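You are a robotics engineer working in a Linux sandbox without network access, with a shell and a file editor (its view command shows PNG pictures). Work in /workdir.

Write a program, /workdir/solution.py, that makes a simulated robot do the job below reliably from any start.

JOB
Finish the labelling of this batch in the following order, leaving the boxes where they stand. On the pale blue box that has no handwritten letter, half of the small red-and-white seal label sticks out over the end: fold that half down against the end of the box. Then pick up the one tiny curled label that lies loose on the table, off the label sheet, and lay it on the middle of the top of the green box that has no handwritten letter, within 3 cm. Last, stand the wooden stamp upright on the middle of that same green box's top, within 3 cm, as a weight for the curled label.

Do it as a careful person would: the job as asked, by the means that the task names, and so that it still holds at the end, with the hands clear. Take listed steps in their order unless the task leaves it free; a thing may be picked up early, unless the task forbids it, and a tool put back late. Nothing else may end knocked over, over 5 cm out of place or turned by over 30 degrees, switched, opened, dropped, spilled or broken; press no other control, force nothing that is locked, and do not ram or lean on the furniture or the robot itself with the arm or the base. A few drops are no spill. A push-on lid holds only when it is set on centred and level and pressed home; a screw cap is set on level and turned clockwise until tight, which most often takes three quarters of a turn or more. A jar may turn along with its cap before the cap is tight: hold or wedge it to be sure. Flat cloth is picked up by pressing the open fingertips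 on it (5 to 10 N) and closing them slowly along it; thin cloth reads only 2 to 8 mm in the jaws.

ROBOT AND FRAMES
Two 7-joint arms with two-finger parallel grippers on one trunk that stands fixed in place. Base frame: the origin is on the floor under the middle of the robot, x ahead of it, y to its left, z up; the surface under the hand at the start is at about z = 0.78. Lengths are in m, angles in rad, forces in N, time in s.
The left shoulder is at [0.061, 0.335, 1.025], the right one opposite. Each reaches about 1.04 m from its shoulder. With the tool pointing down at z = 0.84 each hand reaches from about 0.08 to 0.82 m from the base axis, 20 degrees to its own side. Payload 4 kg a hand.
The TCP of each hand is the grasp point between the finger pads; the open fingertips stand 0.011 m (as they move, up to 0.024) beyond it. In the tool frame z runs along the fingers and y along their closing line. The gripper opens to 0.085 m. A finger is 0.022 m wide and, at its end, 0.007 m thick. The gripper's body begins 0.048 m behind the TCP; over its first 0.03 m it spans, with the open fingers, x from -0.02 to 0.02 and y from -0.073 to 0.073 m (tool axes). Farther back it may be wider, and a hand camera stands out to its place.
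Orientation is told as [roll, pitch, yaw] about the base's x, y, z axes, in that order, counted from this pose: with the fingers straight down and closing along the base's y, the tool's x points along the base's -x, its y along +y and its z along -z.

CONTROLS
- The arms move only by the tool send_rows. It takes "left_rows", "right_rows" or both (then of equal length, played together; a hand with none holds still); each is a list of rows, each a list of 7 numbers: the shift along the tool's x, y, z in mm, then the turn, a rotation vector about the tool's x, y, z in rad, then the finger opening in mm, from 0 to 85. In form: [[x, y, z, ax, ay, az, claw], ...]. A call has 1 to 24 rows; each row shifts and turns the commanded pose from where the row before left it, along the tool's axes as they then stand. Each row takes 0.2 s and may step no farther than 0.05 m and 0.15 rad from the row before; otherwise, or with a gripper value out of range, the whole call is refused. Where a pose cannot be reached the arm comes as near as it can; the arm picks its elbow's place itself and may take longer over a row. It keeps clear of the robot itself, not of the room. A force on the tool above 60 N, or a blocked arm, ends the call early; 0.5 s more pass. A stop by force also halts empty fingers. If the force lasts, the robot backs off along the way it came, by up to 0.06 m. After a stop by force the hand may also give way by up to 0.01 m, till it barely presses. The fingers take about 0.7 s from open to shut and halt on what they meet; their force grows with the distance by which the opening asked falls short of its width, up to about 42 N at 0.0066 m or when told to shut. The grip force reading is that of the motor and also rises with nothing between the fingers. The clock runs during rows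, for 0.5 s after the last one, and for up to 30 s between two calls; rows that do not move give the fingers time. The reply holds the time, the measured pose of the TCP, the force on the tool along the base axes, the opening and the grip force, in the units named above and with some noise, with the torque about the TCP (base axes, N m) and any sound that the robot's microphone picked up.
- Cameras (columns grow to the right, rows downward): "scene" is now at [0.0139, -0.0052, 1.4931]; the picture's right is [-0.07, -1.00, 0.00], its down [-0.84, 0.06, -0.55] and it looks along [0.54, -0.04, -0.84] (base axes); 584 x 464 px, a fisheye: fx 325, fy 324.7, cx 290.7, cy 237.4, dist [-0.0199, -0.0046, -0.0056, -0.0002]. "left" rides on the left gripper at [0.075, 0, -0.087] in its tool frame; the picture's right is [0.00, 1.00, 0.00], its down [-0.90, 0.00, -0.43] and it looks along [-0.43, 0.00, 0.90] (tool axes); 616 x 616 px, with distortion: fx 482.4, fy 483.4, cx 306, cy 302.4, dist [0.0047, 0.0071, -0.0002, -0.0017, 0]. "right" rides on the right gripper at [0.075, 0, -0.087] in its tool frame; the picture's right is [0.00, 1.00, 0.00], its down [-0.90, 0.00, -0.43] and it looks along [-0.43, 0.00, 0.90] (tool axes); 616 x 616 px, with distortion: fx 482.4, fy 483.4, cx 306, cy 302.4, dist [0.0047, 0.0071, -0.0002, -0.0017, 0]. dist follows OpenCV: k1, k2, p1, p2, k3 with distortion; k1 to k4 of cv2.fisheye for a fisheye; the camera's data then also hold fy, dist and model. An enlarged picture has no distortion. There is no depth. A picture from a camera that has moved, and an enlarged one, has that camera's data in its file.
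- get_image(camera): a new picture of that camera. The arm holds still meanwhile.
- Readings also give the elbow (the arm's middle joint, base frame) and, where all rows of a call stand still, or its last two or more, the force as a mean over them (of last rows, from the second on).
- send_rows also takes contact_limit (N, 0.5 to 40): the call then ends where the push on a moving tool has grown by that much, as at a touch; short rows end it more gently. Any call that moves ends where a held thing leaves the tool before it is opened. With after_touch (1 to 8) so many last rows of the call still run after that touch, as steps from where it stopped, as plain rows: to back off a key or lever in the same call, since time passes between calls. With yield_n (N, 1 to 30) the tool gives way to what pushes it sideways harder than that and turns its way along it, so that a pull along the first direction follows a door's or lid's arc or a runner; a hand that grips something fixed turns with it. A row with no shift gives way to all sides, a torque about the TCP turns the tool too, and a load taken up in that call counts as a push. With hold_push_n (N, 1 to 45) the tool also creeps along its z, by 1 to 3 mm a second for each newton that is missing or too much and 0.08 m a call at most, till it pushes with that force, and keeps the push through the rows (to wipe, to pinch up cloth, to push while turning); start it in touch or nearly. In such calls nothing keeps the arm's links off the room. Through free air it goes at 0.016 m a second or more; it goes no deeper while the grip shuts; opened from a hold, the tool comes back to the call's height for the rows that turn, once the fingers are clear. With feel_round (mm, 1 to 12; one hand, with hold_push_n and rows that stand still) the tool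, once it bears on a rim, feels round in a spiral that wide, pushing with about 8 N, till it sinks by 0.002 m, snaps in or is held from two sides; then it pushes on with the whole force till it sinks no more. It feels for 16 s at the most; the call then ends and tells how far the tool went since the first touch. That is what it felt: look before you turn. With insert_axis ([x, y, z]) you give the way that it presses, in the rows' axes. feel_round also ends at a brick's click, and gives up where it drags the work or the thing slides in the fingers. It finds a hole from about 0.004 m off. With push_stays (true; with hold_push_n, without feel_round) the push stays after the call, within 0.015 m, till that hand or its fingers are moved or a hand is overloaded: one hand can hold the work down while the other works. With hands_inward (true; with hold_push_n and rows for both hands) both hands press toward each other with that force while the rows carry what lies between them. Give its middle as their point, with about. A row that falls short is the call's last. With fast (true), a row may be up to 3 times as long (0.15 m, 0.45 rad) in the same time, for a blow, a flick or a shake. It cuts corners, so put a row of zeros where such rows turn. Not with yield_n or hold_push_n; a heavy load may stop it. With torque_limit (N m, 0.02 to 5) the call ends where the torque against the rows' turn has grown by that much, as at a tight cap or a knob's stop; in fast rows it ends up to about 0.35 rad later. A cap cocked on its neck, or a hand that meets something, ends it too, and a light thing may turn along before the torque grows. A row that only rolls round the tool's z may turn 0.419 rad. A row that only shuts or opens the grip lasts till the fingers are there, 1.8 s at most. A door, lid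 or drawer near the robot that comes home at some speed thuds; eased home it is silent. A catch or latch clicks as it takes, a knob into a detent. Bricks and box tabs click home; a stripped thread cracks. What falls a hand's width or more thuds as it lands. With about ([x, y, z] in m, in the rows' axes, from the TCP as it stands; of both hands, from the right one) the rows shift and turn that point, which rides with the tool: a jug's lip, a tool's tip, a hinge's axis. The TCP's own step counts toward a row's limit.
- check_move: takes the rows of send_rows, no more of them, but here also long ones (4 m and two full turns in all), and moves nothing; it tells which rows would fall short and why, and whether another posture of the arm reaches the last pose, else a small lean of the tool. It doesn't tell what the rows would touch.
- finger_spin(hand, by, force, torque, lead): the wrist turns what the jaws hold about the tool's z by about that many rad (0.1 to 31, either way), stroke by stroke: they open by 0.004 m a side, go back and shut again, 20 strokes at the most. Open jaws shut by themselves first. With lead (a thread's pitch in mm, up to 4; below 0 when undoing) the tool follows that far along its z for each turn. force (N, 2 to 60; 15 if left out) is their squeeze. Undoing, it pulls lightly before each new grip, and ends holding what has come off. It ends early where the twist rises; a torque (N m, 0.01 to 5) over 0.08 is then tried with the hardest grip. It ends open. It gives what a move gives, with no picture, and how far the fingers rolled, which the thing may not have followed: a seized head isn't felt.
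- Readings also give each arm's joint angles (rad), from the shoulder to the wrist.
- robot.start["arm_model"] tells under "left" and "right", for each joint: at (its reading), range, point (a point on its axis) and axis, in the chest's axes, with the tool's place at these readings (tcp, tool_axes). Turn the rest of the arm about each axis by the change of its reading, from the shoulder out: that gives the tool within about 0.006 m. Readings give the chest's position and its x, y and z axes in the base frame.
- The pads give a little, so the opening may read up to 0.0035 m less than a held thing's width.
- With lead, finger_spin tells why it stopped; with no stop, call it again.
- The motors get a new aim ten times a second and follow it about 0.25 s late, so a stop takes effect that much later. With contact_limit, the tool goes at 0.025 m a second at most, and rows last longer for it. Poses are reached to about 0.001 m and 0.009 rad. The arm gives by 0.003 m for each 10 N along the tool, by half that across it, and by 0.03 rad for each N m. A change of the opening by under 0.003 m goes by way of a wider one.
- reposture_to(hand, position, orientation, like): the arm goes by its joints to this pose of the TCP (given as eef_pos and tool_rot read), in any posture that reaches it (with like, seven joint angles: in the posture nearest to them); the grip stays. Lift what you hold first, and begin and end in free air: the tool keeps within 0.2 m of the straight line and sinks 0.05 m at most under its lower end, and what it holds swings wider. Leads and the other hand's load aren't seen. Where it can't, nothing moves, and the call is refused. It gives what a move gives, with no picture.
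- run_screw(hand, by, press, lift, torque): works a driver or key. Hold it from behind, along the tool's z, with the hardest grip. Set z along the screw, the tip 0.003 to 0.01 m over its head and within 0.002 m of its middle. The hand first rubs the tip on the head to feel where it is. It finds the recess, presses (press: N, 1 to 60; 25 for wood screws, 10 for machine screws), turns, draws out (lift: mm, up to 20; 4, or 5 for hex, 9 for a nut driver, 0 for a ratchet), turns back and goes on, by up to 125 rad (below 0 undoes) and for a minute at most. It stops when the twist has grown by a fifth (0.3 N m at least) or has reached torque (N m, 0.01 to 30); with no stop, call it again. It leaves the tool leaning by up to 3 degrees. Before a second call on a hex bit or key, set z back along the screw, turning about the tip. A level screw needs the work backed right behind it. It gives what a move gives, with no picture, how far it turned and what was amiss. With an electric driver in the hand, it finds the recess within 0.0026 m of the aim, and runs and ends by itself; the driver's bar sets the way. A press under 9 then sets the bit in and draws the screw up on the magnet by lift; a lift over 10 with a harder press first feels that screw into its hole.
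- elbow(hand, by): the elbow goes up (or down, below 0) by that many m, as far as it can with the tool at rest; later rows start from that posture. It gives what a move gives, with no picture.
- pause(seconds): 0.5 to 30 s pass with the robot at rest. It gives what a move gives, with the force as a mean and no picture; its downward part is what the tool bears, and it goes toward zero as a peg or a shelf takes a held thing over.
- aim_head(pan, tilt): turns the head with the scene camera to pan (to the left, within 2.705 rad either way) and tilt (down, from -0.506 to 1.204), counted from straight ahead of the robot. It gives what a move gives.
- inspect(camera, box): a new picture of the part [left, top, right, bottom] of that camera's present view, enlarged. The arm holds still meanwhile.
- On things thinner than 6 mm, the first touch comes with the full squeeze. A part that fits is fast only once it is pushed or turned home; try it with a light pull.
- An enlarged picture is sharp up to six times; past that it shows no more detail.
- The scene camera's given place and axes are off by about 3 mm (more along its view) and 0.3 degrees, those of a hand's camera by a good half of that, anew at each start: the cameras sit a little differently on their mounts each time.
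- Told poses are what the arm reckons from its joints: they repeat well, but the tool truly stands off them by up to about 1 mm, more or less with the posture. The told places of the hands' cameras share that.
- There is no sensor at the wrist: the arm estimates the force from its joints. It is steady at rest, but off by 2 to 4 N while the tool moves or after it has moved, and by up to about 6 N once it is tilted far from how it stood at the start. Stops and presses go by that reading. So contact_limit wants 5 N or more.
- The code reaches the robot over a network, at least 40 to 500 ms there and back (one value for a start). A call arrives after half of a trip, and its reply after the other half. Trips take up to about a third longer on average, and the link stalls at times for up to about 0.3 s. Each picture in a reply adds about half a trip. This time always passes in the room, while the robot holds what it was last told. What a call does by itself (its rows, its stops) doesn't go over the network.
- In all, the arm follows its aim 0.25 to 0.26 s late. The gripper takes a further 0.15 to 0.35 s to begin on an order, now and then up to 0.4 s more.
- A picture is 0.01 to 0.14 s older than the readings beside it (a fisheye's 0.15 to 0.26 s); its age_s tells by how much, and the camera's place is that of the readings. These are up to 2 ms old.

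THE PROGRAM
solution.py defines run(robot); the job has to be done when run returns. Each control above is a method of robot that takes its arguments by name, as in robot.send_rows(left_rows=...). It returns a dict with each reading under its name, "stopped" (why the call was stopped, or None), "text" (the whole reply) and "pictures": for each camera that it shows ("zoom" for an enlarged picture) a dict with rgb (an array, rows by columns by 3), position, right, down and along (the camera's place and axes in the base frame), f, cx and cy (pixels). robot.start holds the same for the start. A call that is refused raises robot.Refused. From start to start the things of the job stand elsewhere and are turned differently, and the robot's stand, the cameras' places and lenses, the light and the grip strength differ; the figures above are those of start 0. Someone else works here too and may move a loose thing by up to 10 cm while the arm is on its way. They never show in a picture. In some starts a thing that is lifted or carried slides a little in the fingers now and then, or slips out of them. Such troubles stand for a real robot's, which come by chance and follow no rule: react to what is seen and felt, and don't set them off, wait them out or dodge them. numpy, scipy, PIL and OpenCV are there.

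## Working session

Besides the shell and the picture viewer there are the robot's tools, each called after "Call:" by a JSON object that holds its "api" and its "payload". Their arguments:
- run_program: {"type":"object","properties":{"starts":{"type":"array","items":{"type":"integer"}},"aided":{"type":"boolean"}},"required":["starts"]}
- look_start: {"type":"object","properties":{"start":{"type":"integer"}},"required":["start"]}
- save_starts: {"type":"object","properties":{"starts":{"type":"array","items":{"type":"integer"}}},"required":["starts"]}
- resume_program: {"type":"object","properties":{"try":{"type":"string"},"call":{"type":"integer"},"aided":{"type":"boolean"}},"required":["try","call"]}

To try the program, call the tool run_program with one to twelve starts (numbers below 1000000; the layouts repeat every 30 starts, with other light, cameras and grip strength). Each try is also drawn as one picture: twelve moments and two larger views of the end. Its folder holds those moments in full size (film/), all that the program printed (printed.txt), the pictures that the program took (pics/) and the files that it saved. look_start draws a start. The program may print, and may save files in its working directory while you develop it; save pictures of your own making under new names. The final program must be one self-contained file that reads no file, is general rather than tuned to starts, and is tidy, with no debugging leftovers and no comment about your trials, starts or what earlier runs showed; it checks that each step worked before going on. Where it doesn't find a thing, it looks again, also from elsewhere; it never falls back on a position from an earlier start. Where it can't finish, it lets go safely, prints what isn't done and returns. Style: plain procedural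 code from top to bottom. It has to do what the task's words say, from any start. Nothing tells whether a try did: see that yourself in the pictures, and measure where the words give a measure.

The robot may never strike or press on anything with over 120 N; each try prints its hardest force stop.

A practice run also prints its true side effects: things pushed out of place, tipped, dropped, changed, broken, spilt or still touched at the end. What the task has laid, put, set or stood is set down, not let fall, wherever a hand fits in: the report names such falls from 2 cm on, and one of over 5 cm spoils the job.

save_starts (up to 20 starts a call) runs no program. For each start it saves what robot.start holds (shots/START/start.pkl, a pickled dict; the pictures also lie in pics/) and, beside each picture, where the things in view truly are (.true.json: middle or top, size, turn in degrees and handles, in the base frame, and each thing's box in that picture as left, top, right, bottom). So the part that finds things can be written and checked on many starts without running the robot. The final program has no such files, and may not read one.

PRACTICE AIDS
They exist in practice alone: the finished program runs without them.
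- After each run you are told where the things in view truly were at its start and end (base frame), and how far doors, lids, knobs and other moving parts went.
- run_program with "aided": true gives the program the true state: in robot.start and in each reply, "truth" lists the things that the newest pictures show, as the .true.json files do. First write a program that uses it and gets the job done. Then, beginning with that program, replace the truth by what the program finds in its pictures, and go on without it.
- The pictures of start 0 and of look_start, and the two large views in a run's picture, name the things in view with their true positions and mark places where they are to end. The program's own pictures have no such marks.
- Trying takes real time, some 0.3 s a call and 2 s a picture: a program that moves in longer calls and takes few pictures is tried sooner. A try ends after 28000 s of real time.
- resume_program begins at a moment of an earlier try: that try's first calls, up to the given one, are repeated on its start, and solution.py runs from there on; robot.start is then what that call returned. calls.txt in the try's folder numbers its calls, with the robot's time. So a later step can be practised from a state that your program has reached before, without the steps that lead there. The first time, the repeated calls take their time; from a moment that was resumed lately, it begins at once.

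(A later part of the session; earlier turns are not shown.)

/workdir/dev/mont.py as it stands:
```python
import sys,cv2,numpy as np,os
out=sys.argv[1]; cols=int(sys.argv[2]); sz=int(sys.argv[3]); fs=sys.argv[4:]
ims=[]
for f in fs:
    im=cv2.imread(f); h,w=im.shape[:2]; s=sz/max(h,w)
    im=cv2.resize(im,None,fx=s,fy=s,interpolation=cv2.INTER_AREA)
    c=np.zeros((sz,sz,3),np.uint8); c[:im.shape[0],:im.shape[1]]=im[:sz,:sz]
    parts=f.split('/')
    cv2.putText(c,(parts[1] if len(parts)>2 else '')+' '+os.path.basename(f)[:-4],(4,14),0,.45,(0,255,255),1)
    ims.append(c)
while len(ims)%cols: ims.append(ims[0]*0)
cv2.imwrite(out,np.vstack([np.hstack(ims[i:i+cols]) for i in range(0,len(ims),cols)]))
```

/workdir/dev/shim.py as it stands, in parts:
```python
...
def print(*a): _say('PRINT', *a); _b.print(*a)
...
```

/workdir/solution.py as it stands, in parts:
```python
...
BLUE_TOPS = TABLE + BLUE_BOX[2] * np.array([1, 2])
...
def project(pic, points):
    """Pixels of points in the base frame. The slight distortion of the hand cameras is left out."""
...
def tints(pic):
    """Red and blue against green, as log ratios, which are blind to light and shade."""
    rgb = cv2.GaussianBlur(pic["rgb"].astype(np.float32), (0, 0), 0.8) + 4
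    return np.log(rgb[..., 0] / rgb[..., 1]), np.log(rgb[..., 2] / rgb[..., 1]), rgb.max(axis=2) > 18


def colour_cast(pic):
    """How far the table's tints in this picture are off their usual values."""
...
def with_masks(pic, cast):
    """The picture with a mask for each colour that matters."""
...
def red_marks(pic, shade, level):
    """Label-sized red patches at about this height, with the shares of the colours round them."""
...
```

Call:
{"api": "run_program", "payload": {"starts": [60022,60113,60204,60295,60386,60477,60568,60659,60720,60843,60937,61039]}}

```text
start 60022: the program ran to its end; ended at 129 s after 95 calls; force stops 0; side effects: none; picture: runs/042_start60022/film.png
truly, at the start (base frame, m): seal end of the loosely sealed speaker box middle [0.707, -0.121, 0.907], turned to 22.0 degrees (shut 0.0, open 90.0); curled stray label middle [0.638, 0.278, 0.78], turned 115.0 degrees; face of the half-sealed charger box top [0.616, 0.18, 0.816], turned 2.0 degrees; rubber stamp middle [0.435, 0.018, 0.819], turned -90.0 degrees; seal label middle [0.705, -0.121, 0.899], turned 95.0 degrees; half-sealed charger box middle [0.616, 0.18, 0.798], turned 2.0 degrees; flap of the loosely sealed speaker box middle [0.707, -0.122, 0.874], turned to -0.0 degrees (shut 0.0, open 70.0); seal label middle [0.707, -0.032, 0.899], turned 94.0 degrees; seal end of the sealed speaker box marked f middle [0.711, -0.032, 0.903], turned to 90.0 degrees (shut 0.0, open 90.0); flap of the half-sealed charger box middle [0.619, 0.106, 0.797], turned to 0.0 degrees (shut 0.0, open 70.0); curled stray label end middle [0.644, 0.281, 0.784], turned to -64.0 degrees (shut 0.0, open 90.0); seal label middle [0.621, 0.104, 0.785], turned 2.0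 degrees; seal label middle [0.707, -0.119, 0.837], turned 96.0 degrees; flap of the sealed speaker box marked f middle [0.708, -0.031, 0.874], turned to -0.0 degrees (shut 0.0, open 70.0); flap of the sealed speaker box marked e middle [0.708, -0.116, 0.812], turned to 0.0 degrees (shut 0.0, open 70.0); flap of the sealed charger box marked c middle [0.702, 0.078, 0.832], turned to 0.0 degrees (shut 0.0, open 70.0)
truly, at the end (base frame, m): curled stray label middle [0.616, 0.181, 0.816], turned 111.0 degrees; face of the half-sealed charger box top [0.616, 0.18, 0.816], turned 2.0 degrees; rubber stamp middle [0.623, 0.182, 0.855], turned -65.0 degrees; end of the label in the first column of the first  middle [0.742, 0.391, 0.781], turned to -0.0 degrees (shut 0.0, open 90.0); label sheet middle [0.706, 0.325, 0.78], turned -83.0 degrees; second strip of backing paper middle [0.738, 0.329, 0.78], turned to -4.0 degrees (shut 0.0, open 100.0)
truly, parts that move: seal end of the loosely sealed speaker box turns from 0 (shut) to 90 (open) degrees: 22 at the start, 22 to 90.3 on the way, 90.3 at the end; flap of the loosely sealed speaker box turns from 0 (shut) to 70 (open) degrees: -0 at the start, -0 to -0 on the way, -0 at the end; seal end of the sealed speaker box marked f turns from 0 (shut) to 90 (open) degrees: 90 at the start, 90 to 90 on the way, 90 at the end; flap of the half-sealed charger box turns from 0 (shut) to 70 (open) degrees: 0 at the start, 0 to 0 on the way, 0 at the end; curled stray label end turns from 0 (shut) to 90 (open) degrees: -64 at the start, -92.8 to 0.1 on the way, -0.2 at the end; flap of the sealed speaker box marked f turns from 0 (shut) to 70 (open) degrees: -0 at the start, -0 to -0 on the way, -0 at the end; flap of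 the sealed speaker box marked e turns from 0 (shut) to 70 (open) degrees: 0 at the start, 0 to 0 on the way, 0 at the end; flap of the sealed charger box marked c turns from 0 (shut) to 70 (open) degrees: 0 at the start, 0 to 0 on the way, 0 at the end
The job is done.

start 60113: the program ran to its end; ended at 149 s after 100 calls; force stops 0; side effects: none; picture: runs/042_start60113/film.png
truly, at the start (base frame, m): curled stray label middle [0.688, 0.228, 0.78], turned 115.0 degrees; face of the half-sealed charger box top [0.666, 0.13, 0.816], turned 2.0 degrees; rubber stamp middle [0.495, -0.117, 0.819], turned -90.0 degrees; half-sealed charger box middle [0.666, 0.13, 0.798], turned 2.0 degrees; flap of the half-sealed charger box middle [0.669, 0.056, 0.797], turned to 0.0 degrees (shut 0.0, open 70.0); seal label middle [0.755, -0.171, 0.899], turned 95.0 degrees; seal label middle [0.757, -0.082, 0.899], turned 94.0 degrees; flap of the loosely sealed speaker box middle [0.757, -0.172, 0.874], turned to -0.0 degrees (shut 0.0, open 70.0); curled stray label end middle [0.694, 0.231, 0.784], turned to -64.0 degrees (shut 0.0, open 90.0); flap of the sealed speaker box marked f middle [0.758, -0.081, 0.874], turned to -0.0 degrees (shut 0.0, open 70.0); flap of the sealed charger box marked c middle [0.752, 0.028, 0.832], turned to 0.0 degrees (shut 0.0, open 70.0); seal label middle [0.748, 0.042, 0.82], turned -83.0 degrees; seal label middle [0.757, -0.169, 0.837], turned 96.0 degrees; seal label middle [0.746, 0.031, 0.811], turned 97.0 degrees; seal end of the sealed charger box marked b middle [0.751, 0.031, 0.816], turned to 90.3 degrees (shut 0.0, open 90.0); seal label middle [0.757, -0.079, 0.837], turned 97.0 degrees
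truly, at the end (base frame, m): curled stray label middle [0.663, 0.129, 0.816], turned 112.0 degrees; face of the half-sealed charger box top [0.666, 0.13, 0.816], turned 2.0 degrees; rubber stamp middle [0.671, 0.131, 0.855], turned -79.0 degrees
truly, parts that move: flap of the half-sealed charger box turns from 0 (shut) to 70 (open) degrees: 0 at the start, 0 to 0 on the way, 0 at the end; flap of the loosely sealed speaker box turns from 0 (shut) to 70 (open) degrees: -0 at the start, -0 to -0 on the way, -0 at the end; curled stray label end turns from 0 (shut) to 90 (open) degrees: -64 at the start, -92.1 to 0.1 on the way, -0.4 at the end; flap of the sealed speaker box marked f turns from 0 (shut) to 70 (open) degrees: -0 at the start, -0 to -0 on the way, -0 at the end; flap of the sealed charger box marked c turns from 0 (shut) to 70 (open) degrees: 0 at the start, 0 to 0 on the way, 0 at the end; seal end of the sealed charger box marked b turns from 0 (shut) to 90 (open) degrees: 90.3 at the start, 90.3 to 90.3 on the way, 90.3 at the end; flap of the sealed speaker box marked e turns from 0 (shut) to 70 (open) degrees: 0 at the start, 0 to 0 on the way, 0 at the end; flap of the sealed speaker box marked d turns from 0 (shut) to 70 (open) degrees: 0 at the start, 0 to 0 on the way, 0 at the end
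The job is done.

start 60204: the program ran to its end; ended at 150 s after 96 calls; force stops 0; side effects: none; picture: runs/042_start60204/film.png
truly, at the start (base frame, m): seal end of the loosely sealed speaker box middle [0.657, -0.121, 0.907], turned to 22.0 degrees (shut 0.0, open 90.0); curled stray label middle [0.588, 0.278, 0.78], turned 115.0 degrees; face of the half-sealed charger box top [0.566, 0.18, 0.816], turned 2.0 degrees; rubber stamp middle [0.372, 0.154, 0.819], turned -90.0 degrees; seal label middle [0.655, -0.121, 0.899], turned 95.0 degrees; seal label middle [0.657, -0.032, 0.899], turned 94.0 degrees; seal end of the sealed speaker box marked f middle [0.661, -0.032, 0.903], turned to 90.0 degrees (shut 0.0, open 90.0); flap of the loosely sealed speaker box middle [0.657, -0.122, 0.874], turned to -0.0 degrees (shut 0.0, open 70.0); flap of the sealed speaker box marked f middle [0.658, -0.031, 0.874], turned to -0.0 degrees (shut 0.0, open 70.0); seal label middle [0.657, -0.119, 0.837], turned 96.0 degrees; seal label middle [0.657, -0.029, 0.837], turned 97.0 degrees; rear flap of the half-sealed charger box middle [0.563, 0.254, 0.796], turned to 0.0 degrees (shut 0.0, open 70.0); flap of the sealed speaker box marked e middle [0.658, -0.116, 0.812], turned to 0.0 degrees (shut 0.0, open 70.0); half-sealed charger box middle [0.566, 0.18, 0.798], turned 2.0 degrees; loosely sealed speaker box middle [0.722, -0.116, 0.872], turned -85.0 degrees; flap of the sealed speaker box marked d middle [0.659, -0.03, 0.812], turned to 0.0 degrees (shut 0.0, open 70.0)
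truly, at the end (base frame, m): curled stray label middle [0.565, 0.181, 0.816], turned 111.0 degrees; face of the half-sealed charger box top [0.566, 0.18, 0.816], turned 2.0 degrees; rubber stamp middle [0.572, 0.18, 0.855], turned -77.0 degrees; end of the label in the first column of the first  middle [0.692, 0.392, 0.781], turned to -0.0 degrees (shut 0.0, open 90.0); label sheet middle [0.656, 0.325, 0.78], turned -83.0 degrees; second strip of backing paper middle [0.688, 0.329, 0.78], turned to -4.0 degrees (shut 0.0, open 100.0); third strip of backing paper middle [0.714, 0.333, 0.78], turned to 0.0 degrees (shut 0.0, open 100.0); fourth strip of backing paper middle [0.733, 0.335, 0.78], turned to -0.0 degrees (shut 0.0, open 100.0); label in the sixth column of the second row middle [0.729, 0.328, 0.781], turned -83.0 degrees; end of the label in the eighth column of the first middle [0.704, 0.298, 0.781], turned to -0.0 degrees (shut 0.0, open 90.0); end of the label in the seventh column of the seco middle [0.722, 0.314, 0.781], turned to 0.0 degrees (shut 0.0, open 90.0); end of the label in the sixth column of the third  middle [0.739, 0.33, 0.781], turned to 0.0 degrees (shut 0.0, open 90.0); label in the eighth column of the first row middle [0.713, 0.299, 0.781], turned -83.0 degrees; end of the label in the fifth column of the fourth middle [0.757, 0.345, 0.781], turned to 0.0 degrees (shut 0.0, open 90.0); label in the seventh column of the second row middle [0.731, 0.315, 0.781], turned -83.0 degrees; fifth strip of backing paper middle [0.753, 0.338, 0.78], turned to 0.0 degrees (shut 0.0, open 100.0)
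truly, parts that move: seal end of the loosely sealed speaker box turns from 0 (shut) to 90 (open) degrees: 22 at the start, 22 to 89.9 on the way, 89.9 at the end; seal end of the sealed speaker box marked f turns from 0 (shut) to 90 (open) degrees: 90 at the start, 90 to 90 on the way, 90 at the end; flap of the loosely sealed speaker box turns from 0 (shut) to 70 (open) degrees: -0 at the start, -0 to -0 on the way, -0 at the end; flap of the sealed speaker box marked f turns from 0 (shut) to 70 (open) degrees: -0 at the start, -0 to -0 on the way, -0 at the end; rear flap of the half-sealed charger box turns from 0 (shut) to 70 (open) degrees: 0 at the start, 0 to 0 on the way, 0 at the end; flap of the sealed speaker box marked e turns from 0 (shut) to 70 (open) degrees: 0 at the start, 0 to 0 on the way, 0 at the end; flap of the sealed speaker box marked d turns from 0 (shut) to 70 (open) degrees: 0 at the start, 0 to 0 on the way, 0 at the end; end of the label in the first column of the first  turns from 0 (shut) to 90 (open) degrees: -0 at the start, -0 to -0 on the way, -0 at the end
The job is done.

start 60295: the program ran to its end; ended at 181 s after 100 calls; force stops 0; side effects: none; picture: runs/042_start60295/film.png
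truly, at the start (base frame, m): seal end of the loosely sealed speaker box middle [0.807, -0.221, 0.907], turned to 22.0 degrees (shut 0.0, open 90.0); curled stray label middle [0.738, 0.178, 0.78], turned 115.0 degrees; face of the half-sealed charger box top [0.716, 0.08, 0.816], turned 2.0 degrees; rubber stamp middle [0.728, -0.134, 0.819], turned -90.0 degrees; seal label middle [0.805, -0.221, 0.899], turned 95.0 degrees; flap of the loosely sealed speaker box middle [0.807, -0.222, 0.874], turned to -0.0 degrees (shut 0.0, open 70.0); seal label middle [0.807, -0.132, 0.899], turned 94.0 degrees; seal end of the sealed speaker box marked f middle [0.811, -0.132, 0.903], turned to 90.0 degrees (shut 0.0, open 90.0); half-sealed charger box middle [0.716, 0.08, 0.798], turned 2.0 degrees; seal label middle [0.807, -0.219, 0.837], turned 96.0 degrees; flap of the sealed speaker box marked f middle [0.808, -0.131, 0.874], turned to -0.0 degrees (shut 0.0, open 70.0); flap of the half-sealed charger box middle [0.719, 0.006, 0.797], turned to 0.0 degrees (shut 0.0, open 70.0); flap of the sealed speaker box marked e middle [0.808, -0.216, 0.812], turned to 0.0 degrees (shut 0.0, open 70.0); seal label middle [0.721, 0.004, 0.785], turned 2.0 degrees; seal label middle [0.807, -0.129, 0.837], turned 97.0 degrees; curled stray label end middle [0.744, 0.181, 0.784], turned to -64.0 degrees (shut 0.0, open 90.0)
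truly, at the end (base frame, m): curled stray label middle [0.713, 0.079, 0.816], turned 111.0 degrees; face of the half-sealed charger box top [0.716, 0.08, 0.816], turned 2.0 degrees; rubber stamp middle [0.72, 0.083, 0.855], turned -74.0 degrees
truly, parts that move: seal end of the loosely sealed speaker box turns from 0 (shut) to 90 (open) degrees: 22 at the start, 22 to 90.1 on the way, 90.1 at the end; flap of the loosely sealed speaker box turns from 0 (shut) to 70 (open) degrees: -0 at the start, -0 to -0 on the way, -0 at the end; seal end of the sealed speaker box marked f turns from 0 (shut) to 90 (open) degrees: 90 at the start, 90 to 90 on the way, 90 at the end; flap of the sealed speaker box marked f turns from 0 (shut) to 70 (open) degrees: -0 at the start, -0 to -0 on the way, -0 at the end; flap of the half-sealed charger box turns from 0 (shut) to 70 (open) degrees: 0 at the start, 0 to 0 on the way, 0 at the end; flap of the sealed speaker box marked e turns from 0 (shut) to 70 (open) degrees: 0 at the start, 0 to 0 on the way, 0 at the end; curled stray label end turns from 0 (shut) to 90 (open) degrees: -64 at the start, -90.4 to -0.1 on the way, -0.1 at the end; flap of the sealed speaker box marked d turns from 0 (shut) to 70 (open) degrees: 0 at the start, 0 to 0 on the way, -0 at the end
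The job is done.

start 60386: the program ran to its end; ended at 412 s after 344 calls; force stops 0; side effects: curled stray label was let fall 4 cm into its place; picture: runs/042_start60386/film.png
truly, at the start (base frame, m): seal end of the loosely sealed speaker box middle [0.707, -0.271, 0.907], turned to 22.0 degrees (shut 0.0, open 90.0); curled stray label middle [0.638, 0.128, 0.78], turned 115.0 degrees; face of the half-sealed charger box top [0.616, 0.03, 0.816], turned 2.0 degrees; rubber stamp middle [0.358, -0.184, 0.819], turned -90.0 degrees; seal label middle [0.705, -0.271, 0.899], turned 95.0 degrees; flap of the loosely sealed speaker box middle [0.707, -0.272, 0.874], turned to -0.0 degrees (shut 0.0, open 70.0); seal label middle [0.707, -0.182, 0.899], turned 94.0 degrees; seal end of the sealed speaker box marked f middle [0.711, -0.182, 0.903], turned to 90.0 degrees (shut 0.0, open 90.0); flap of the sealed speaker box marked f middle [0.708, -0.181, 0.874], turned to -0.0 degrees (shut 0.0, open 70.0); seal label middle [0.707, -0.269, 0.837], turned 96.0 degrees; half-sealed charger box middle [0.616, 0.03, 0.798], turned 2.0 degrees; seal label middle [0.707, -0.179, 0.837], turned 97.0 degrees; flap of the sealed speaker box marked e middle [0.708, -0.266, 0.812], turned to 0.0 degrees (shut 0.0, open 70.0); flap of the half-sealed charger box middle [0.619, -0.044, 0.797], turned to 0.0 degrees (shut 0.0, open 70.0); curled stray label end middle [0.644, 0.131, 0.784], turned to -64.0 degrees (shut 0.0, open 90.0); flap of the sealed speaker box marked d middle [0.709, -0.18, 0.812], turned to 0.0 degrees (shut 0.0, open 70.0)
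truly, at the end (base frame, m): curled stray label middle [0.637, 0.12, 0.783], turned 159.0 degrees; face of the half-sealed charger box top [0.616, 0.03, 0.816], turned 2.0 degrees; rubber stamp middle [0.358, -0.184, 0.819], turned -90.0 degrees; flap of the loosely sealed speaker box middle [0.707, -0.272, 0.874], turned to 0.0 degrees (shut 0.0, open 70.0); flap of the sealed speaker box marked e middle [0.708, -0.266, 0.812], turned to -0.0 degrees (shut 0.0, open 70.0)
truly, parts that move: seal end of the loosely sealed speaker box turns from 0 (shut) to 90 (open) degrees: 22 at the start, 22 to 90.1 on the way, 90 at the end; flap of the loosely sealed speaker box turns from 0 (shut) to 70 (open) degrees: -0 at the start, -0 to -0 on the way, 0 at the end; seal end of the sealed speaker box marked f turns from 0 (shut) to 90 (open) degrees: 90 at the start, 90 to 90 on the way, 90 at the end; flap of the sealed speaker box marked f turns from 0 (shut) to 70 (open) degrees: -0 at the start, -0 to -0 on the way, -0 at the end; flap of the sealed speaker box marked e turns from 0 (shut) to 70 (open) degrees: 0 at the start, 0 to 0 on the way, -0 at the end; flap of the half-sealed charger box turns from 0 (shut) to 70 (open) degrees: 0 at the start, 0 to 0 on the way, 0 at the end; curled stray label end turns from 0 (shut) to 90 (open) degrees: -64 at the start, -89.9 to -64 on the way, -86.8 at the end; flap of the sealed speaker box marked d turns from 0 (shut) to 70 (open) degrees: 0 at the start, 0 to 0 on the way, 0 at the end
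Trouble in lay_label: stopped in row 3 (left hand): the held thing left the tool; the commanded pose is now the measured one.
Trouble in lay_label: the curled label was not found.
Trouble in lay_label: the curled label was not found.
Trouble in lay_label: the curled label was not found.
Trouble in lay_label: the curled label was not found.
Trouble in lay_label: the curled label was not found.
Trouble in lay_label: the curled label was not found.
Trouble in lay_label: the curled label was not found.
Not done: laying the label on the green box, standing the stamp on it.

start 60477: the program ran to its end; ended at 185 s after 123 calls; force stops 0; side effects: none; picture: runs/042_start60477/film.png
truly, at the start (base frame, m): seal end of the loosely sealed speaker box middle [0.807, -0.271, 0.907], turned to 22.0 degrees (shut 0.0, open 90.0); curled stray label middle [0.738, 0.128, 0.78], turned 115.0 degrees; face of the half-sealed charger box top [0.716, 0.03, 0.816], turned 2.0 degrees; rubber stamp middle [0.569, -0.231, 0.819], turned -90.0 degrees; rear flap of the half-sealed charger box middle [0.713, 0.104, 0.796], turned to 0.0 degrees (shut 0.0, open 70.0); half-sealed charger box middle [0.716, 0.03, 0.798], turned 2.0 degrees; curled stray label end middle [0.744, 0.131, 0.784], turned to -64.0 degrees (shut 0.0, open 90.0); flap of the half-sealed charger box middle [0.719, -0.044, 0.797], turned to 0.0 degrees (shut 0.0, open 70.0)
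truly, at the end (base frame, m): curled stray label middle [0.716, 0.032, 0.816], turned 114.0 degrees; face of the half-sealed charger box top [0.717, 0.03, 0.816], turned 1.0 degrees; rubber stamp middle [0.723, 0.036, 0.855], turned -73.0 degrees
truly, parts that move: seal end of the loosely sealed speaker box turns from 0 (shut) to 90 (open) degrees: 22 at the start, 22 to 90.3 on the way, 90.3 at the end; rear flap of the half-sealed charger box turns from 0 (shut) to 70 (open) degrees: 0 at the start, 0 to 0 on the way, 0 at the end; curled stray label end turns from 0 (shut) to 90 (open) degrees: -64 at the start, -95.1 to 0 on the way, 0 at the end; flap of the half-sealed charger box turns from 0 (shut) to 70 (open) degrees: 0 at the start, 0 to 0 on the way, 0 at the end; seal end of the sealed speaker box marked f turns from 0 (shut) to 90 (open) degrees: 90 at the start, 90 to 90 on the way, 90 at the end; flap of the loosely sealed speaker box turns from 0 (shut) to 70 (open) degrees: -0 at the start, -0 to -0 on the way, -0 at the end; flap of the sealed speaker box marked f turns from 0 (shut) to 70 (open) degrees: -0 at the start, -0 to -0 on the way, -0 at the end; flap of the sealed speaker box marked e turns from 0 (shut) to 70 (open) degrees: 0 at the start, 0 to 0 on the way, 0 at the end
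Trouble in lay_label: stopped in row 1 (left hand): the held thing left the tool; the commanded pose is now the measured one.
The job is done.

start 60568: the program ran to its end; ended at 161 s after 100 calls; force stops 0; side effects: none; picture: runs/042_start60568/film.png
truly, at the start (base frame, m): seal end of the loosely sealed speaker box middle [0.807, -0.221, 0.907], turned to 22.0 degrees (shut 0.0, open 90.0); curled stray label middle [0.738, 0.178, 0.78], turned 115.0 degrees; face of the half-sealed charger box top [0.716, 0.08, 0.816], turned 2.0 degrees; rubber stamp middle [0.766, -0.24, 0.819], turned -90.0 degrees
truly, at the end (base frame, m): curled stray label middle [0.717, 0.081, 0.816], turned 112.0 degrees; face of the half-sealed charger box top [0.716, 0.08, 0.816], turned 2.0 degrees; rubber stamp middle [0.724, 0.085, 0.855], turned -65.0 degrees
truly, parts that move: seal end of the loosely sealed speaker box turns from 0 (shut) to 90 (open) degrees: 22 at the start, 22 to 90.2 on the way, 90.2 at the end; flap of the loosely sealed speaker box turns from 0 (shut) to 70 (open) degrees: -0 at the start, -0 to -0 on the way, -0 at the end; seal end of the sealed speaker box marked f turns from 0 (shut) to 90 (open) degrees: 90 at the start, 90 to 90 on the way, 90 at the end; flap of the sealed speaker box marked f turns from 0 (shut) to 70 (open) degrees: -0 at the start, -0 to -0 on the way, -0 at the end; flap of the sealed speaker box marked e turns from 0 (shut) to 70 (open) degrees: 0 at the start, 0 to 0 on the way, 0 at the end; flap of the sealed speaker box marked d turns from 0 (shut) to 70 (open) degrees: 0 at the start, 0 to 0 on the way, 0 at the end; flap of the half-sealed charger box turns from 0 (shut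) to 70 (open) degrees: 0 at the start, 0 to 0 on the way, 0 at the end; flap of the sealed charger box marked c turns from 0 (shut) to 70 (open) degrees: 0 at the start, 0 to 0 on the way, 0 at the end
The job is done.

start 60659: the program ran to its end; ended at 354 s after 326 calls; force stops 0; side effects: none; picture: runs/042_start60659/film.png
truly, at the start (base frame, m): seal end of the loosely sealed speaker box middle [0.707, -0.271, 0.907], turned to 22.0 degrees (shut 0.0, open 90.0); curled stray label middle [0.638, 0.128, 0.78], turned 115.0 degrees; face of the half-sealed charger box top [0.616, 0.03, 0.816], turned 2.0 degrees; rubber stamp middle [0.414, -0.189, 0.819], turned -90.0 degrees; rear flap of the half-sealed charger box middle [0.613, 0.104, 0.796], turned to 0.0 degrees (shut 0.0, open 70.0); seal label middle [0.705, -0.271, 0.899], turned 95.0 degrees; half-sealed charger box middle [0.616, 0.03, 0.798], turned 2.0 degrees; flap of the loosely sealed speaker box middle [0.707, -0.272, 0.874], turned to -0.0 degrees (shut 0.0, open 70.0); curled stray label end middle [0.644, 0.131, 0.784], turned to -64.0 degrees (shut 0.0, open 90.0); seal label middle [0.707, -0.182, 0.899], turned 94.0 degrees; seal end of the sealed speaker box marked f middle [0.711, -0.182, 0.903], turned to 90.0 degrees (shut 0.0, open 90.0); flap of the half-sealed charger box middle [0.619, -0.044, 0.797], turned to 0.0 degrees (shut 0.0, open 70.0); seal label middle [0.621, -0.046, 0.785], turned 2.0 degrees; flap of the sealed speaker box marked f middle [0.708, -0.181, 0.874], turned to -0.0 degrees (shut 0.0, open 70.0); seal label middle [0.707, -0.269, 0.837], turned 96.0 degrees; seal label middle [0.698, -0.058, 0.82], turned -83.0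 degrees
truly, at the end (base frame, m): curled stray label middle [0.638, 0.128, 0.78], turned 115.0 degrees; face of the half-sealed charger box top [0.616, 0.03, 0.816], turned 2.0 degrees; rubber stamp middle [0.414, -0.189, 0.819], turned -90.0 degrees; flap of the loosely sealed speaker box middle [0.707, -0.272, 0.874], turned to -0.0 degrees (shut 0.0, open 70.0); flap of the sealed speaker box marked e middle [0.708, -0.266, 0.812], turned to 0.0 degrees (shut 0.0, open 70.0)
truly, parts that move: seal end of the loosely sealed speaker box turns from 0 (shut) to 90 (open) degrees: 22 at the start, 22 to 22 on the way, 22 at the end; rear flap of the half-sealed charger box turns from 0 (shut) to 70 (open) degrees: 0 at the start, 0 to 0 on the way, 0 at the end; flap of the loosely sealed speaker box turns from 0 (shut) to 70 (open) degrees: -0 at the start, -0 to -0 on the way, -0 at the end; curled stray label end turns from 0 (shut) to 90 (open) degrees: -64 at the start, -64 to -64 on the way, -64 at the end; seal end of the sealed speaker box marked f turns from 0 (shut) to 90 (open) degrees: 90 at the start, 90 to 90 on the way, 90 at the end; flap of the half-sealed charger box turns from 0 (shut) to 70 (open) degrees: 0 at the start, 0 to 0 on the way, 0 at the end; flap of the sealed speaker box marked f turns from 0 (shut) to 70 (open) degrees: -0 at the start, -0 to -0 on the way, -0 at the end; flap of the sealed speaker box marked e turns from 0 (shut) to 70 (open) degrees: 0 at the start, 0 to 0 on the way, 0 at the end
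Trouble in fold_seal: the loose seal was not found.
Trouble in fold_seal: the loose seal was not found.
Trouble in fold_seal: the loose seal was not found.
Trouble in fold_seal: the loose seal was not found.
Trouble in fold_seal: the loose seal was not found.
Trouble in fold_seal: the loose seal was not found.
Trouble in fold_seal: the loose seal was not found.
Trouble in fold_seal: the loose seal was not found.
Not done: folding the seal, laying the label on the green box, standing the stamp on it.

start 60720: the program ran to its end; ended at 148 s after 100 calls; force stops 0; side effects: none; picture: runs/042_start60720/film.png
truly, at the start (base frame, m): curled stray label middle [0.738, 0.178, 0.78], turned 115.0 degrees; face of the half-sealed charger box top [0.716, 0.08, 0.816], turned 2.0 degrees; rubber stamp middle [0.428, -0.067, 0.819], turned -90.0 degrees; half-sealed charger box middle [0.716, 0.08, 0.798], turned 2.0 degrees; flap of the half-sealed charger box middle [0.719, 0.006, 0.797], turned to 0.0 degrees (shut 0.0, open 70.0); curled stray label end middle [0.744, 0.181, 0.784], turned to -64.0 degrees (shut 0.0, open 90.0); flap of the loosely sealed speaker box middle [0.807, -0.222, 0.874], turned to -0.0 degrees (shut 0.0, open 70.0)
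truly, at the end (base frame, m): curled stray label middle [0.717, 0.082, 0.816], turned 112.0 degrees; face of the half-sealed charger box top [0.716, 0.08, 0.816], turned 2.0 degrees; rubber stamp middle [0.724, 0.085, 0.855], turned -94.0 degrees
truly, parts that move: flap of the half-sealed charger box turns from 0 (shut) to 70 (open) degrees: 0 at the start, 0 to 0 on the way, 0 at the end; curled stray label end turns from 0 (shut) to 90 (open) degrees: -64 at the start, -89.5 to 0.4 on the way, 0.1 at the end; flap of the loosely sealed speaker box turns from 0 (shut) to 70 (open) degrees: -0 at the start, -0 to -0 on the way, -0 at the end; seal end of the loosely sealed speaker box turns from 0 (shut) to 90 (open) degrees: 22 at the start, 22 to 90.2 on the way, 90.1 at the end; flap of the sealed speaker box marked f turns from 0 (shut) to 70 (open) degrees: -0 at the start, -0 to -0 on the way, -0 at the end; flap of the sealed speaker box marked e turns from 0 (shut) to 70 (open) degrees: 0 at the start, 0 to 0 on the way, 0 at the end; flap of the sealed speaker box marked d turns from 0 (shut) to 70 (open) degrees: 0 at the start, 0 to 0 on the way, 0 at the end; flap of the sealed charger box marked c turns from 0 (shut) to 70 (open) degrees: 0 at the start, 0 to 0 on the way, 0 at the end
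The job is done.

start 60843: the program ran to its end; ended at 153 s after 96 calls; force stops 0; side effects: none; picture: runs/042_start60843/film.png
truly, at the start (base frame, m): curled stray label middle [0.638, 0.178, 0.78], turned 115.0 degrees; face of the half-sealed charger box top [0.616, 0.08, 0.816], turned 2.0 degrees; rubber stamp middle [0.502, 0.075, 0.819], turned -90.0 degrees; rear flap of the half-sealed charger box middle [0.613, 0.154, 0.796], turned to 0.0 degrees (shut 0.0, open 70.0); half-sealed charger box middle [0.616, 0.08, 0.798], turned 2.0 degrees; curled stray label end middle [0.644, 0.181, 0.784], turned to -64.0 degrees (shut 0.0, open 90.0); seal label middle [0.698, -0.008, 0.82], turned -83.0 degrees; flap of the sealed charger box marked c middle [0.702, -0.022, 0.832], turned to 0.0 degrees (shut 0.0, open 70.0); label sheet middle [0.706, 0.225, 0.78], turned -83.0 degrees; flap of the sealed charger box marked b middle [0.698, -0.019, 0.799], turned to 0.0 degrees (shut 0.0, open 70.0); second strip of backing paper middle [0.738, 0.229, 0.78], turned to -4.0 degrees (shut 0.0, open 100.0); end of the label in the eighth column of the first middle [0.754, 0.198, 0.781], turned to -0.0 degrees (shut 0.0, open 90.0); end of the label in the ninth column of the first  middle [0.756, 0.184, 0.781], turned to -0.0 degrees (shut 0.0, open 90.0); end of the label in the sixth column of the first  middle [0.751, 0.225, 0.781], turned to -0.0 degrees (shut 0.0, open 90.0); end of the label in the tenth column of the first  middle [0.757, 0.171, 0.781], turned to -0.0 degrees (shut 0.0, open 90.0); end of the label in the fifth column of the first  middle [0.749, 0.238, 0.781], turned to -0.0 degrees (shut 0.0, open 90.0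)
truly, at the end (base frame, m): curled stray label middle [0.615, 0.081, 0.816], turned 115.0 degrees; face of the half-sealed charger box top [0.616, 0.08, 0.816], turned 2.0 degrees; rubber stamp middle [0.622, 0.082, 0.855], turned -84.0 degrees; flap of the loosely sealed speaker box middle [0.707, -0.222, 0.874], turned to -0.0 degrees (shut 0.0, open 70.0)
truly, parts that move: rear flap of the half-sealed charger box turns from 0 (shut) to 70 (open) degrees: 0 at the start, 0 to 0 on the way, 0 at the end; curled stray label end turns from 0 (shut) to 90 (open) degrees: -64 at the start, -92.3 to -0.2 on the way, -0.2 at the end; flap of the sealed charger box marked c turns from 0 (shut) to 70 (open) degrees: 0 at the start, 0 to 0 on the way, 0 at the end; flap of the sealed charger box marked b turns from 0 (shut) to 70 (open) degrees: 0 at the start, 0 to 0 on the way, 0 at the end; second strip of backing paper turns from 0 (shut) to 100 (open) degrees: -4 at the start, -4 to -4 on the way, -4 at the end; end of the label in the eighth column of the first turns from 0 (shut) to 90 (open) degrees: -0 at the start, -0 to -0 on the way, -0 at the end; end of the label in the ninth column of the first  turns from 0 (shut) to 90 (open) degrees: -0 at the start, -0 to -0 on the way, -0 at the end; end of the label in the sixth column of the first  turns from 0 (shut) to 90 (open) degrees: -0 at the start, -0 to -0 on the way, -0 at the end
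The job is done.

start 60937: the program ran to its end; ended at 144 s after 100 calls; force stops 0; side effects: none; picture: runs/042_start60937/film.png
truly, at the start (base frame, m): seal end of the loosely sealed speaker box middle [0.657, -0.321, 0.907], turned to 22.0 degrees (shut 0.0, open 90.0); curled stray label middle [0.588, 0.078, 0.78], turned 115.0 degrees; face of the half-sealed charger box top [0.566, -0.02, 0.816], turned 2.0 degrees; rubber stamp middle [0.335, -0.109, 0.819], turned -90.0 degrees; seal label middle [0.655, -0.321, 0.899], turned 95.0 degrees; flap of the loosely sealed speaker box middle [0.657, -0.322, 0.874], turned to -0.0 degrees (shut 0.0, open 70.0); seal label middle [0.657, -0.232, 0.899], turned 94.0 degrees; seal end of the sealed speaker box marked f middle [0.661, -0.232, 0.903], turned to 90.0 degrees (shut 0.0, open 90.0); rear flap of the half-sealed charger box middle [0.563, 0.054, 0.796], turned to 0.0 degrees (shut 0.0, open 70.0); flap of the sealed speaker box marked f middle [0.658, -0.231, 0.874], turned to -0.0 degrees (shut 0.0, open 70.0); seal label middle [0.657, -0.319, 0.837], turned 96.0 degrees; half-sealed charger box middle [0.566, -0.02, 0.798], turned 2.0 degrees; curled stray label end middle [0.594, 0.081, 0.784], turned to -64.0 degrees (shut 0.0, open 90.0); seal label middle [0.657, -0.229, 0.837], turned 97.0 degrees; flap of the sealed speaker box marked e middle [0.658, -0.316, 0.812], turned to 0.0 degrees (shut 0.0, open 70.0); loosely sealed speaker box middle [0.722, -0.316, 0.872], turned -85.0 degrees
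truly, at the end (base frame, m): curled stray label middle [0.563, -0.02, 0.816], turned 114.0 degrees; face of the half-sealed charger box top [0.566, -0.02, 0.816], turned 2.0 degrees; rubber stamp middle [0.571, -0.018, 0.855], turned -97.0 degrees; flap of the loosely sealed speaker box middle [0.657, -0.322, 0.874], turned to -0.0 degrees (shut 0.0, open 70.0); flap of the sealed speaker box marked e middle [0.658, -0.316, 0.812], turned to 0.0 degrees (shut 0.0, open 70.0); loosely sealed speaker box middle [0.722, -0.316, 0.872], turned -85.0 degrees; flap of the sealed speaker box marked f middle [0.658, -0.231, 0.874], turned to -0.0 degrees (shut 0.0, open 70.0); sealed speaker box marked e middle [0.723, -0.31, 0.811], turned -84.0 degrees; flap of the sealed speaker box marked d middle [0.659, -0.23, 0.812], turned to 0.0 degrees (shut 0.0, open 70.0)
truly, parts that move: seal end of the loosely sealed speaker box turns from 0 (shut) to 90 (open) degrees: 22 at the start, 22 to 90.1 on the way, 90.1 at the end; flap of the loosely sealed speaker box turns from 0 (shut) to 70 (open) degrees: -0 at the start, -0 to -0 on the way, -0 at the end; seal end of the sealed speaker box marked f turns from 0 (shut) to 90 (open) degrees: 90 at the start, 90 to 90 on the way, 90 at the end; rear flap of the half-sealed charger box turns from 0 (shut) to 70 (open) degrees: 0 at the start, 0 to 0 on the way, 0 at the end; flap of the sealed speaker box marked f turns from 0 (shut) to 70 (open) degrees: -0 at the start, -0 to -0 on the way, -0 at the end; curled stray label end turns from 0 (shut) to 90 (open) degrees: -64 at the start, -90.5 to -0.1 on the way, -0.1 at the end; flap of the sealed speaker box marked e turns from 0 (shut) to 70 (open) degrees: 0 at the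 start, 0 to 0 on the way, 0 at the end; flap of the sealed speaker box marked d turns from 0 (shut) to 70 (open) degrees: 0 at the start, 0 to 0 on the way, 0 at the end
The job is done.

start 61039: the program ran to its end; ended at 157 s after 96 calls; force stops 0; side effects: none; picture: runs/042_start61039/film.png
truly, at the start (base frame, m): seal end of the loosely sealed speaker box middle [0.707, -0.171, 0.907], turned to 22.0 degrees (shut 0.0, open 90.0); curled stray label middle [0.638, 0.229, 0.78], turned 115.0 degrees; face of the half-sealed charger box top [0.616, 0.13, 0.816], turned 2.0 degrees; rubber stamp middle [0.406, 0.07, 0.819], turned -90.0 degrees; half-sealed charger box middle [0.616, 0.13, 0.798], turned 2.0 degrees; flap of the half-sealed charger box middle [0.619, 0.056, 0.797], turned to 0.0 degrees (shut 0.0, open 70.0); seal label middle [0.621, 0.054, 0.785], turned 2.0 degrees; curled stray label end middle [0.644, 0.231, 0.784], turned to -64.0 degrees (shut 0.0, open 90.0); seal label middle [0.705, -0.171, 0.899], turned 95.0 degrees; flap of the sealed charger box marked c middle [0.702, 0.029, 0.832], turned to 0.0 degrees (shut 0.0, open 70.0); seal label middle [0.698, 0.042, 0.82], turned -83.0 degrees; seal label middle [0.696, 0.031, 0.811], turned 97.0 degrees; seal end of the sealed charger box marked b middle [0.701, 0.031, 0.816], turned to 90.3 degrees (shut 0.0, open 90.0); flap of the loosely sealed speaker box middle [0.707, -0.172, 0.874], turned to -0.0 degrees (shut 0.0, open 70.0); seal label middle [0.707, -0.082, 0.899], turned 94.0 degrees; seal end of the sealed speaker box marked f middle [0.711, -0.082, 0.903], turned to 90.0 degrees (shut 0.0, open 90.0)
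truly, at the end (base frame, m): curled stray label middle [0.615, 0.132, 0.816], turned 111.0 degrees; face of the half-sealed charger box top [0.616, 0.13, 0.816], turned 2.0 degrees; rubber stamp middle [0.622, 0.132, 0.855], turned -72.0 degrees; end of the label in the first column of the first  middle [0.742, 0.342, 0.781], turned to -0.0 degrees (shut 0.0, open 90.0); label in the first column of the first row middle [0.751, 0.343, 0.781], turned -83.0 degrees; end of the label in the second column of the first middle [0.744, 0.328, 0.781], turned to -0.0 degrees (shut 0.0, open 90.0); end of the label in the first column of the second middle [0.761, 0.344, 0.781], turned to 0.0 degrees (shut 0.0, open 90.0); label in the second column of the first row middle [0.752, 0.329, 0.781], turned -83.0 degrees
truly, parts that move: seal end of the loosely sealed speaker box turns from 0 (shut) to 90 (open) degrees: 22 at the start, 22 to 90 on the way, 90 at the end; flap of the half-sealed charger box turns from 0 (shut) to 70 (open) degrees: 0 at the start, 0 to 0 on the way, 0 at the end; curled stray label end turns from 0 (shut) to 90 (open) degrees: -64 at the start, -93.6 to 0.6 on the way, 0.3 at the end; flap of the sealed charger box marked c turns from 0 (shut) to 70 (open) degrees: 0 at the start, 0 to 0 on the way, 0 at the end; seal end of the sealed charger box marked b turns from 0 (shut) to 90 (open) degrees: 90.3 at the start, 90.3 to 90.3 on the way, 90.3 at the end; flap of the loosely sealed speaker box turns from 0 (shut) to 70 (open) degrees: -0 at the start, -0 to -0 on the way, -0 at the end; seal end of the sealed speaker box marked f turns from 0 (shut) to 90 (open) degrees: 90 at the start, 90 to 90 on the way, 90 at the end; flap of the sealed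 speaker box marked f turns from 0 (shut) to 70 (open) degrees: -0 at the start, -0 to -0 on the way, -0 at the end
The job is done.
```

```bash
cd /workdir && ls runs/042_start60659/pics | grep png | head -24 | tr '\n' ' '; echo; ls runs/042_start60386/pics | grep png | sed -n 24,46p | tr '\n' ' '; python3 dev/mont.py v/a.png 4 340 $(ls runs/042_start60659/pics/*.png | sed -n '4p;5p;6p;11,19p')
```

```text
000_left.png 000_right.png 000_scene.png 007_scene.png 008_zoom.png 009_zoom.png 010_zoom.png 011_zoom.png 012_zoom.png 013_zoom.png 016_right.png 018_zoom.png 019_zoom.png 021_right.png 022_zoom.png 024_right.png 031_left.png 034_left.png 041_right.png 044_right.png 047_right.png 049_right.png 053_scene.png 054_zoom.png 
048_zoom.png 054_left.png 055_zoom.png 074_left.png 076_left.png 077_zoom.png 080_left.png 081_zoom.png 082_zoom.png 087_left.png 088_zoom.png 093_scene.png 094_zoom.png 095_zoom.png 096_zoom.png 097_zoom.png 098_zoom.png 099_zoom.png 102_left.png 106_left.png 112_right.png 115_right.png 121_left.png 
```

View /workdir/v/a.png

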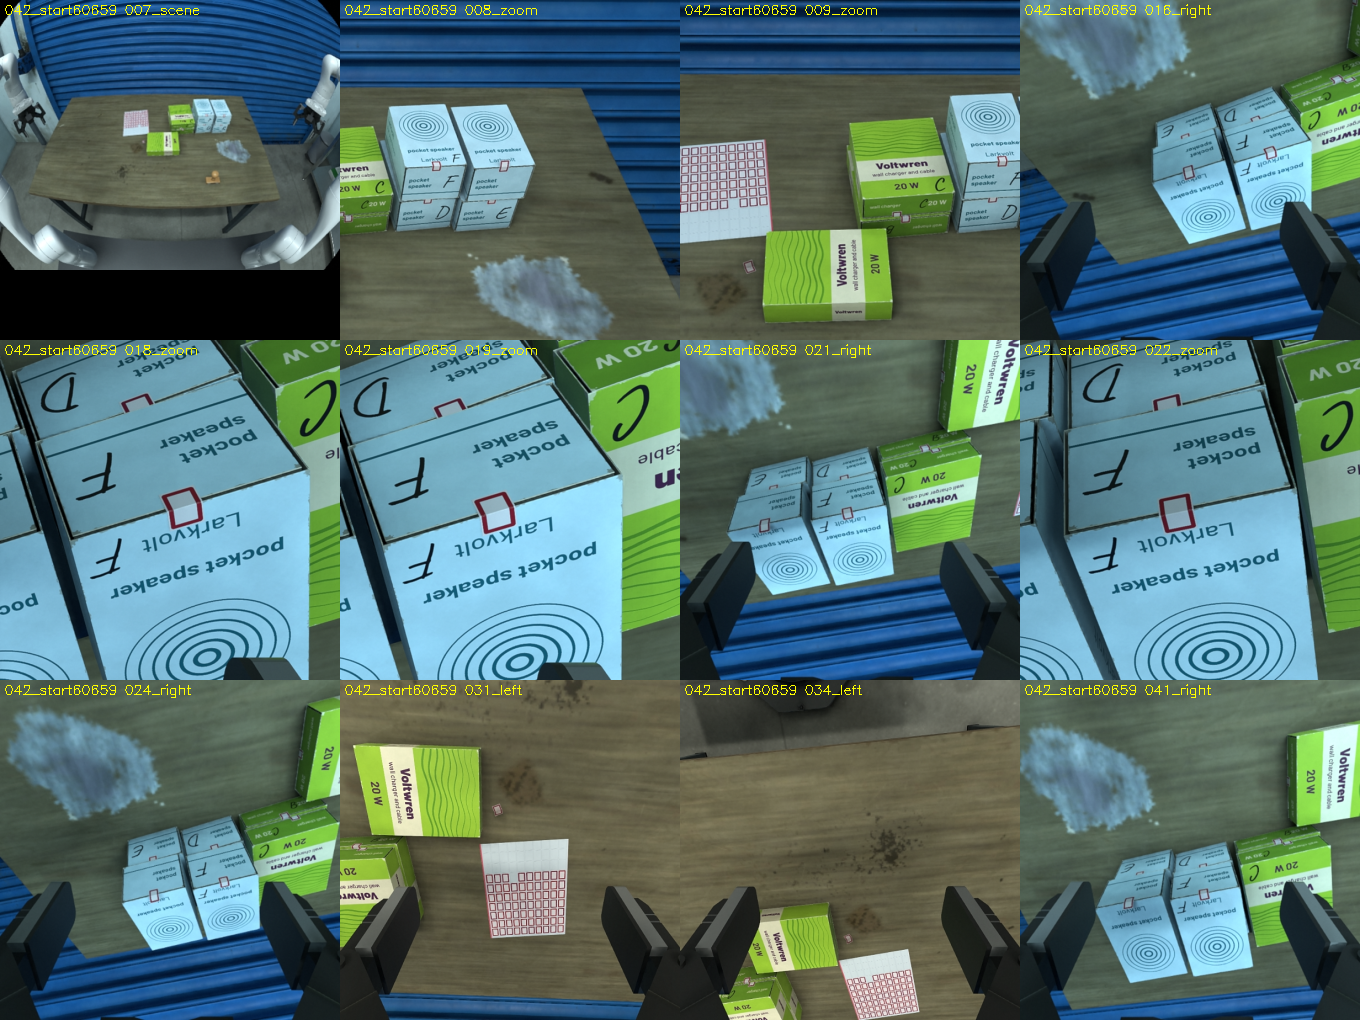

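```bash
cd /workdir && cat > dev/ld.py <<'E'
import sys,json,glob,numpy as np,cv2
from PIL import Image
sys.path.insert(0,'/workdir')
import solution as S
np.set_printoptions(suppress=True,precision=3,linewidth=160)
def raw(f):
    j=json.load(open(f[:-4]+'.json')); p={k:(np.array(v) if isinstance(v,list) else v) for k,v in j.items()}
    p['rgb']=np.array(Image.open(f).convert('RGB')); return p
def load(f,cast=None):
    p=raw(f); return S.with_masks(p,S.colour_cast(p) if cast is None else cast)
def table_off(p):
    red,blue,lit=S.tints(p)
    spots=[(x,y,S.TABLE) for x in np.arange(0.35,0.9,0.01) for y in np.arange(-0.5,0.5,0.01)]
    u,v=S.project(p,spots).T.astype(int); ins=(u>=0)&(u<lit.shape[1])&(v>=0)&(v<lit.shape[0]); u,v=u[ins],v[ins]
    return (np.stack([red[v,u],blue[v,u]],1)-S.TABLE_TINTS)[lit[v,u]]
E
python3 - <<'E'
exec(open('/workdir/dev/ld.py').read())
d='/workdir/runs/042_start60659/pics/'
for n in ['007_scene','016_right','021_right','024_right','031_left','041_right','044_right']:
    p=load(d+n+'.png'); off=table_off(p)
    H,xe,ye=np.histogram2d(off[:,0],off[:,1],bins=[np.arange(-.6,.6,.04)]*2); i,j=np.unravel_index(H.argmax(),H.shape)
    print(n,'cast',p['cast'],'mode',round(xe[i]+.02,2),round(ye[j]+.02,2),[(m['place'],round(m['pale'],2),round(m['area']*1e6)) for m in S.red_marks(p,'pink',S.BLUE_TOPS[-1])][:4])
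E
```

```text
007_scene cast [-0.045 -0.   ] mode -0.06 0.02 [(array([0.545, 0.012, 0.903]), np.float64(0.0), 96)]
016_right cast [0. 0.] mode -0.18 0.06 [(array([ 0.704, -0.187,  0.903]), np.float64(0.84), 13), (array([ 0.704, -0.178,  0.903]), np.float64(0.82), 12)]
021_right cast [0. 0.] mode -0.18 0.06 [(array([ 0.703, -0.178,  0.903]), np.float64(0.82), 7)]
024_right cast [0. 0.] mode -0.18 0.06 []
031_left cast [ 0.04  -0.063] mode 0.06 -0.06 [(array([0.603, 0.133, 0.903]), np.float64(0.0), 50)]
041_right cast [0. 0.] mode -0.18 0.06 []
044_right cast [-0.139  0.037] mode -0.18 0.06 [(array([ 0.614, -0.255,  0.903]), np.float64(0.98), 16), (array([ 0.613, -0.184,  0.903]), np.float64(0.97), 2)]
```

```bash
cd /workdir && cat > dev/casts.py <<'E'
exec(open('/workdir/dev/ld.py').read())
from multiprocessing import Pool
B=np.arange(-0.4,0.41,0.02)
def hist(off): return np.histogram2d(off[:,0],off[:,1],bins=[B,B])[0]
def peak(H): return B[list(np.unravel_index(cv2.GaussianBlur(H,(0,0),1.5).argmax(),H.shape))]+0.01
def one(d):
    out=[]
    for cam in ('left','right','scene'):
        fs=sorted(glob.glob(f'{d}/pics/*_{cam}.png'))[:10]
        Hs=[hist(table_off(raw(f))) for f in fs]
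        if len(Hs)<2: continue
        full=peak(sum(Hs)); 
        single=max(np.abs(peak(H)-full).max() for H in Hs[1:] if H.sum()>30)
        run0=max(np.abs(peak(sum(Hs[:i+1]))-full).max() for i in range(1,len(Hs)))
        run1=max(np.abs(peak(sum(Hs[1:i+1]))-full).max() for i in range(1,len(Hs)))
        out.append((*full,single,run0,run1,np.abs(peak(Hs[0])-full).max(),d+' '+cam))
    return out
ds=sorted(glob.glob('runs/01[34]_*')+glob.glob('runs/022_*')+glob.glob('runs/03[345]_*')+glob.glob('runs/042_*'))
with Pool(2) as P: R=sum(P.map(one,ds),[])
A=np.array([r[:6] for r in R]); print(len(R))
for k,n in enumerate(['red','blue','single pic err','pooled with start','pooled w/o start','start only']):
    print(n,np.percentile(A[:,k],[0,2,10,50,90,98,100]), (np.abs(A[:,k])>0.1).sum())
for r in sorted(R,key=lambda r:-max(abs(r[0]),abs(r[1])))[:6]: print(np.array(r[:6]),r[6])
E
python3 dev/casts.py
```

```text
240
red [-0.17 -0.07 -0.05 -0.01  0.03  0.07  0.09] 2
blue [-0.11 -0.09 -0.07 -0.01  0.05  0.07  0.07] 3
single pic err [0.    0.    0.    0.    0.02  0.077 0.3  ] 5
pooled with start [0.   0.   0.   0.   0.02 0.02 0.02] 0
pooled w/o start [0.   0.   0.   0.   0.02 0.02 0.02] 0
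start only [0.   0.   0.   0.   0.02 0.02 0.24] 3
[-0.17  0.05  0.    0.    0.    0.  ] runs/042_start60659 right
[-0.15  0.07  0.02  0.02  0.02  0.02] runs/033_start30415 left
[ 0.07 -0.11  0.02  0.    0.    0.  ] runs/033_start30819 left
[ 0.05 -0.11  0.    0.    0.    0.  ] runs/033_start30819 scene
[ 0.05 -0.11  0.02  0.02  0.02  0.02] runs/035_start50556 right
[ 0.09 -0.05  0.    0.    0.    0.  ] runs/013_start132 scene
```

```bash
cd /workdir && python3 dev/mont.py v/a.png 4 340 $(ls runs/042_start60386/pics/*.png | grep -E "/(055|076|077|080|081|082|087|088)_")
```

```text
(no output)
```

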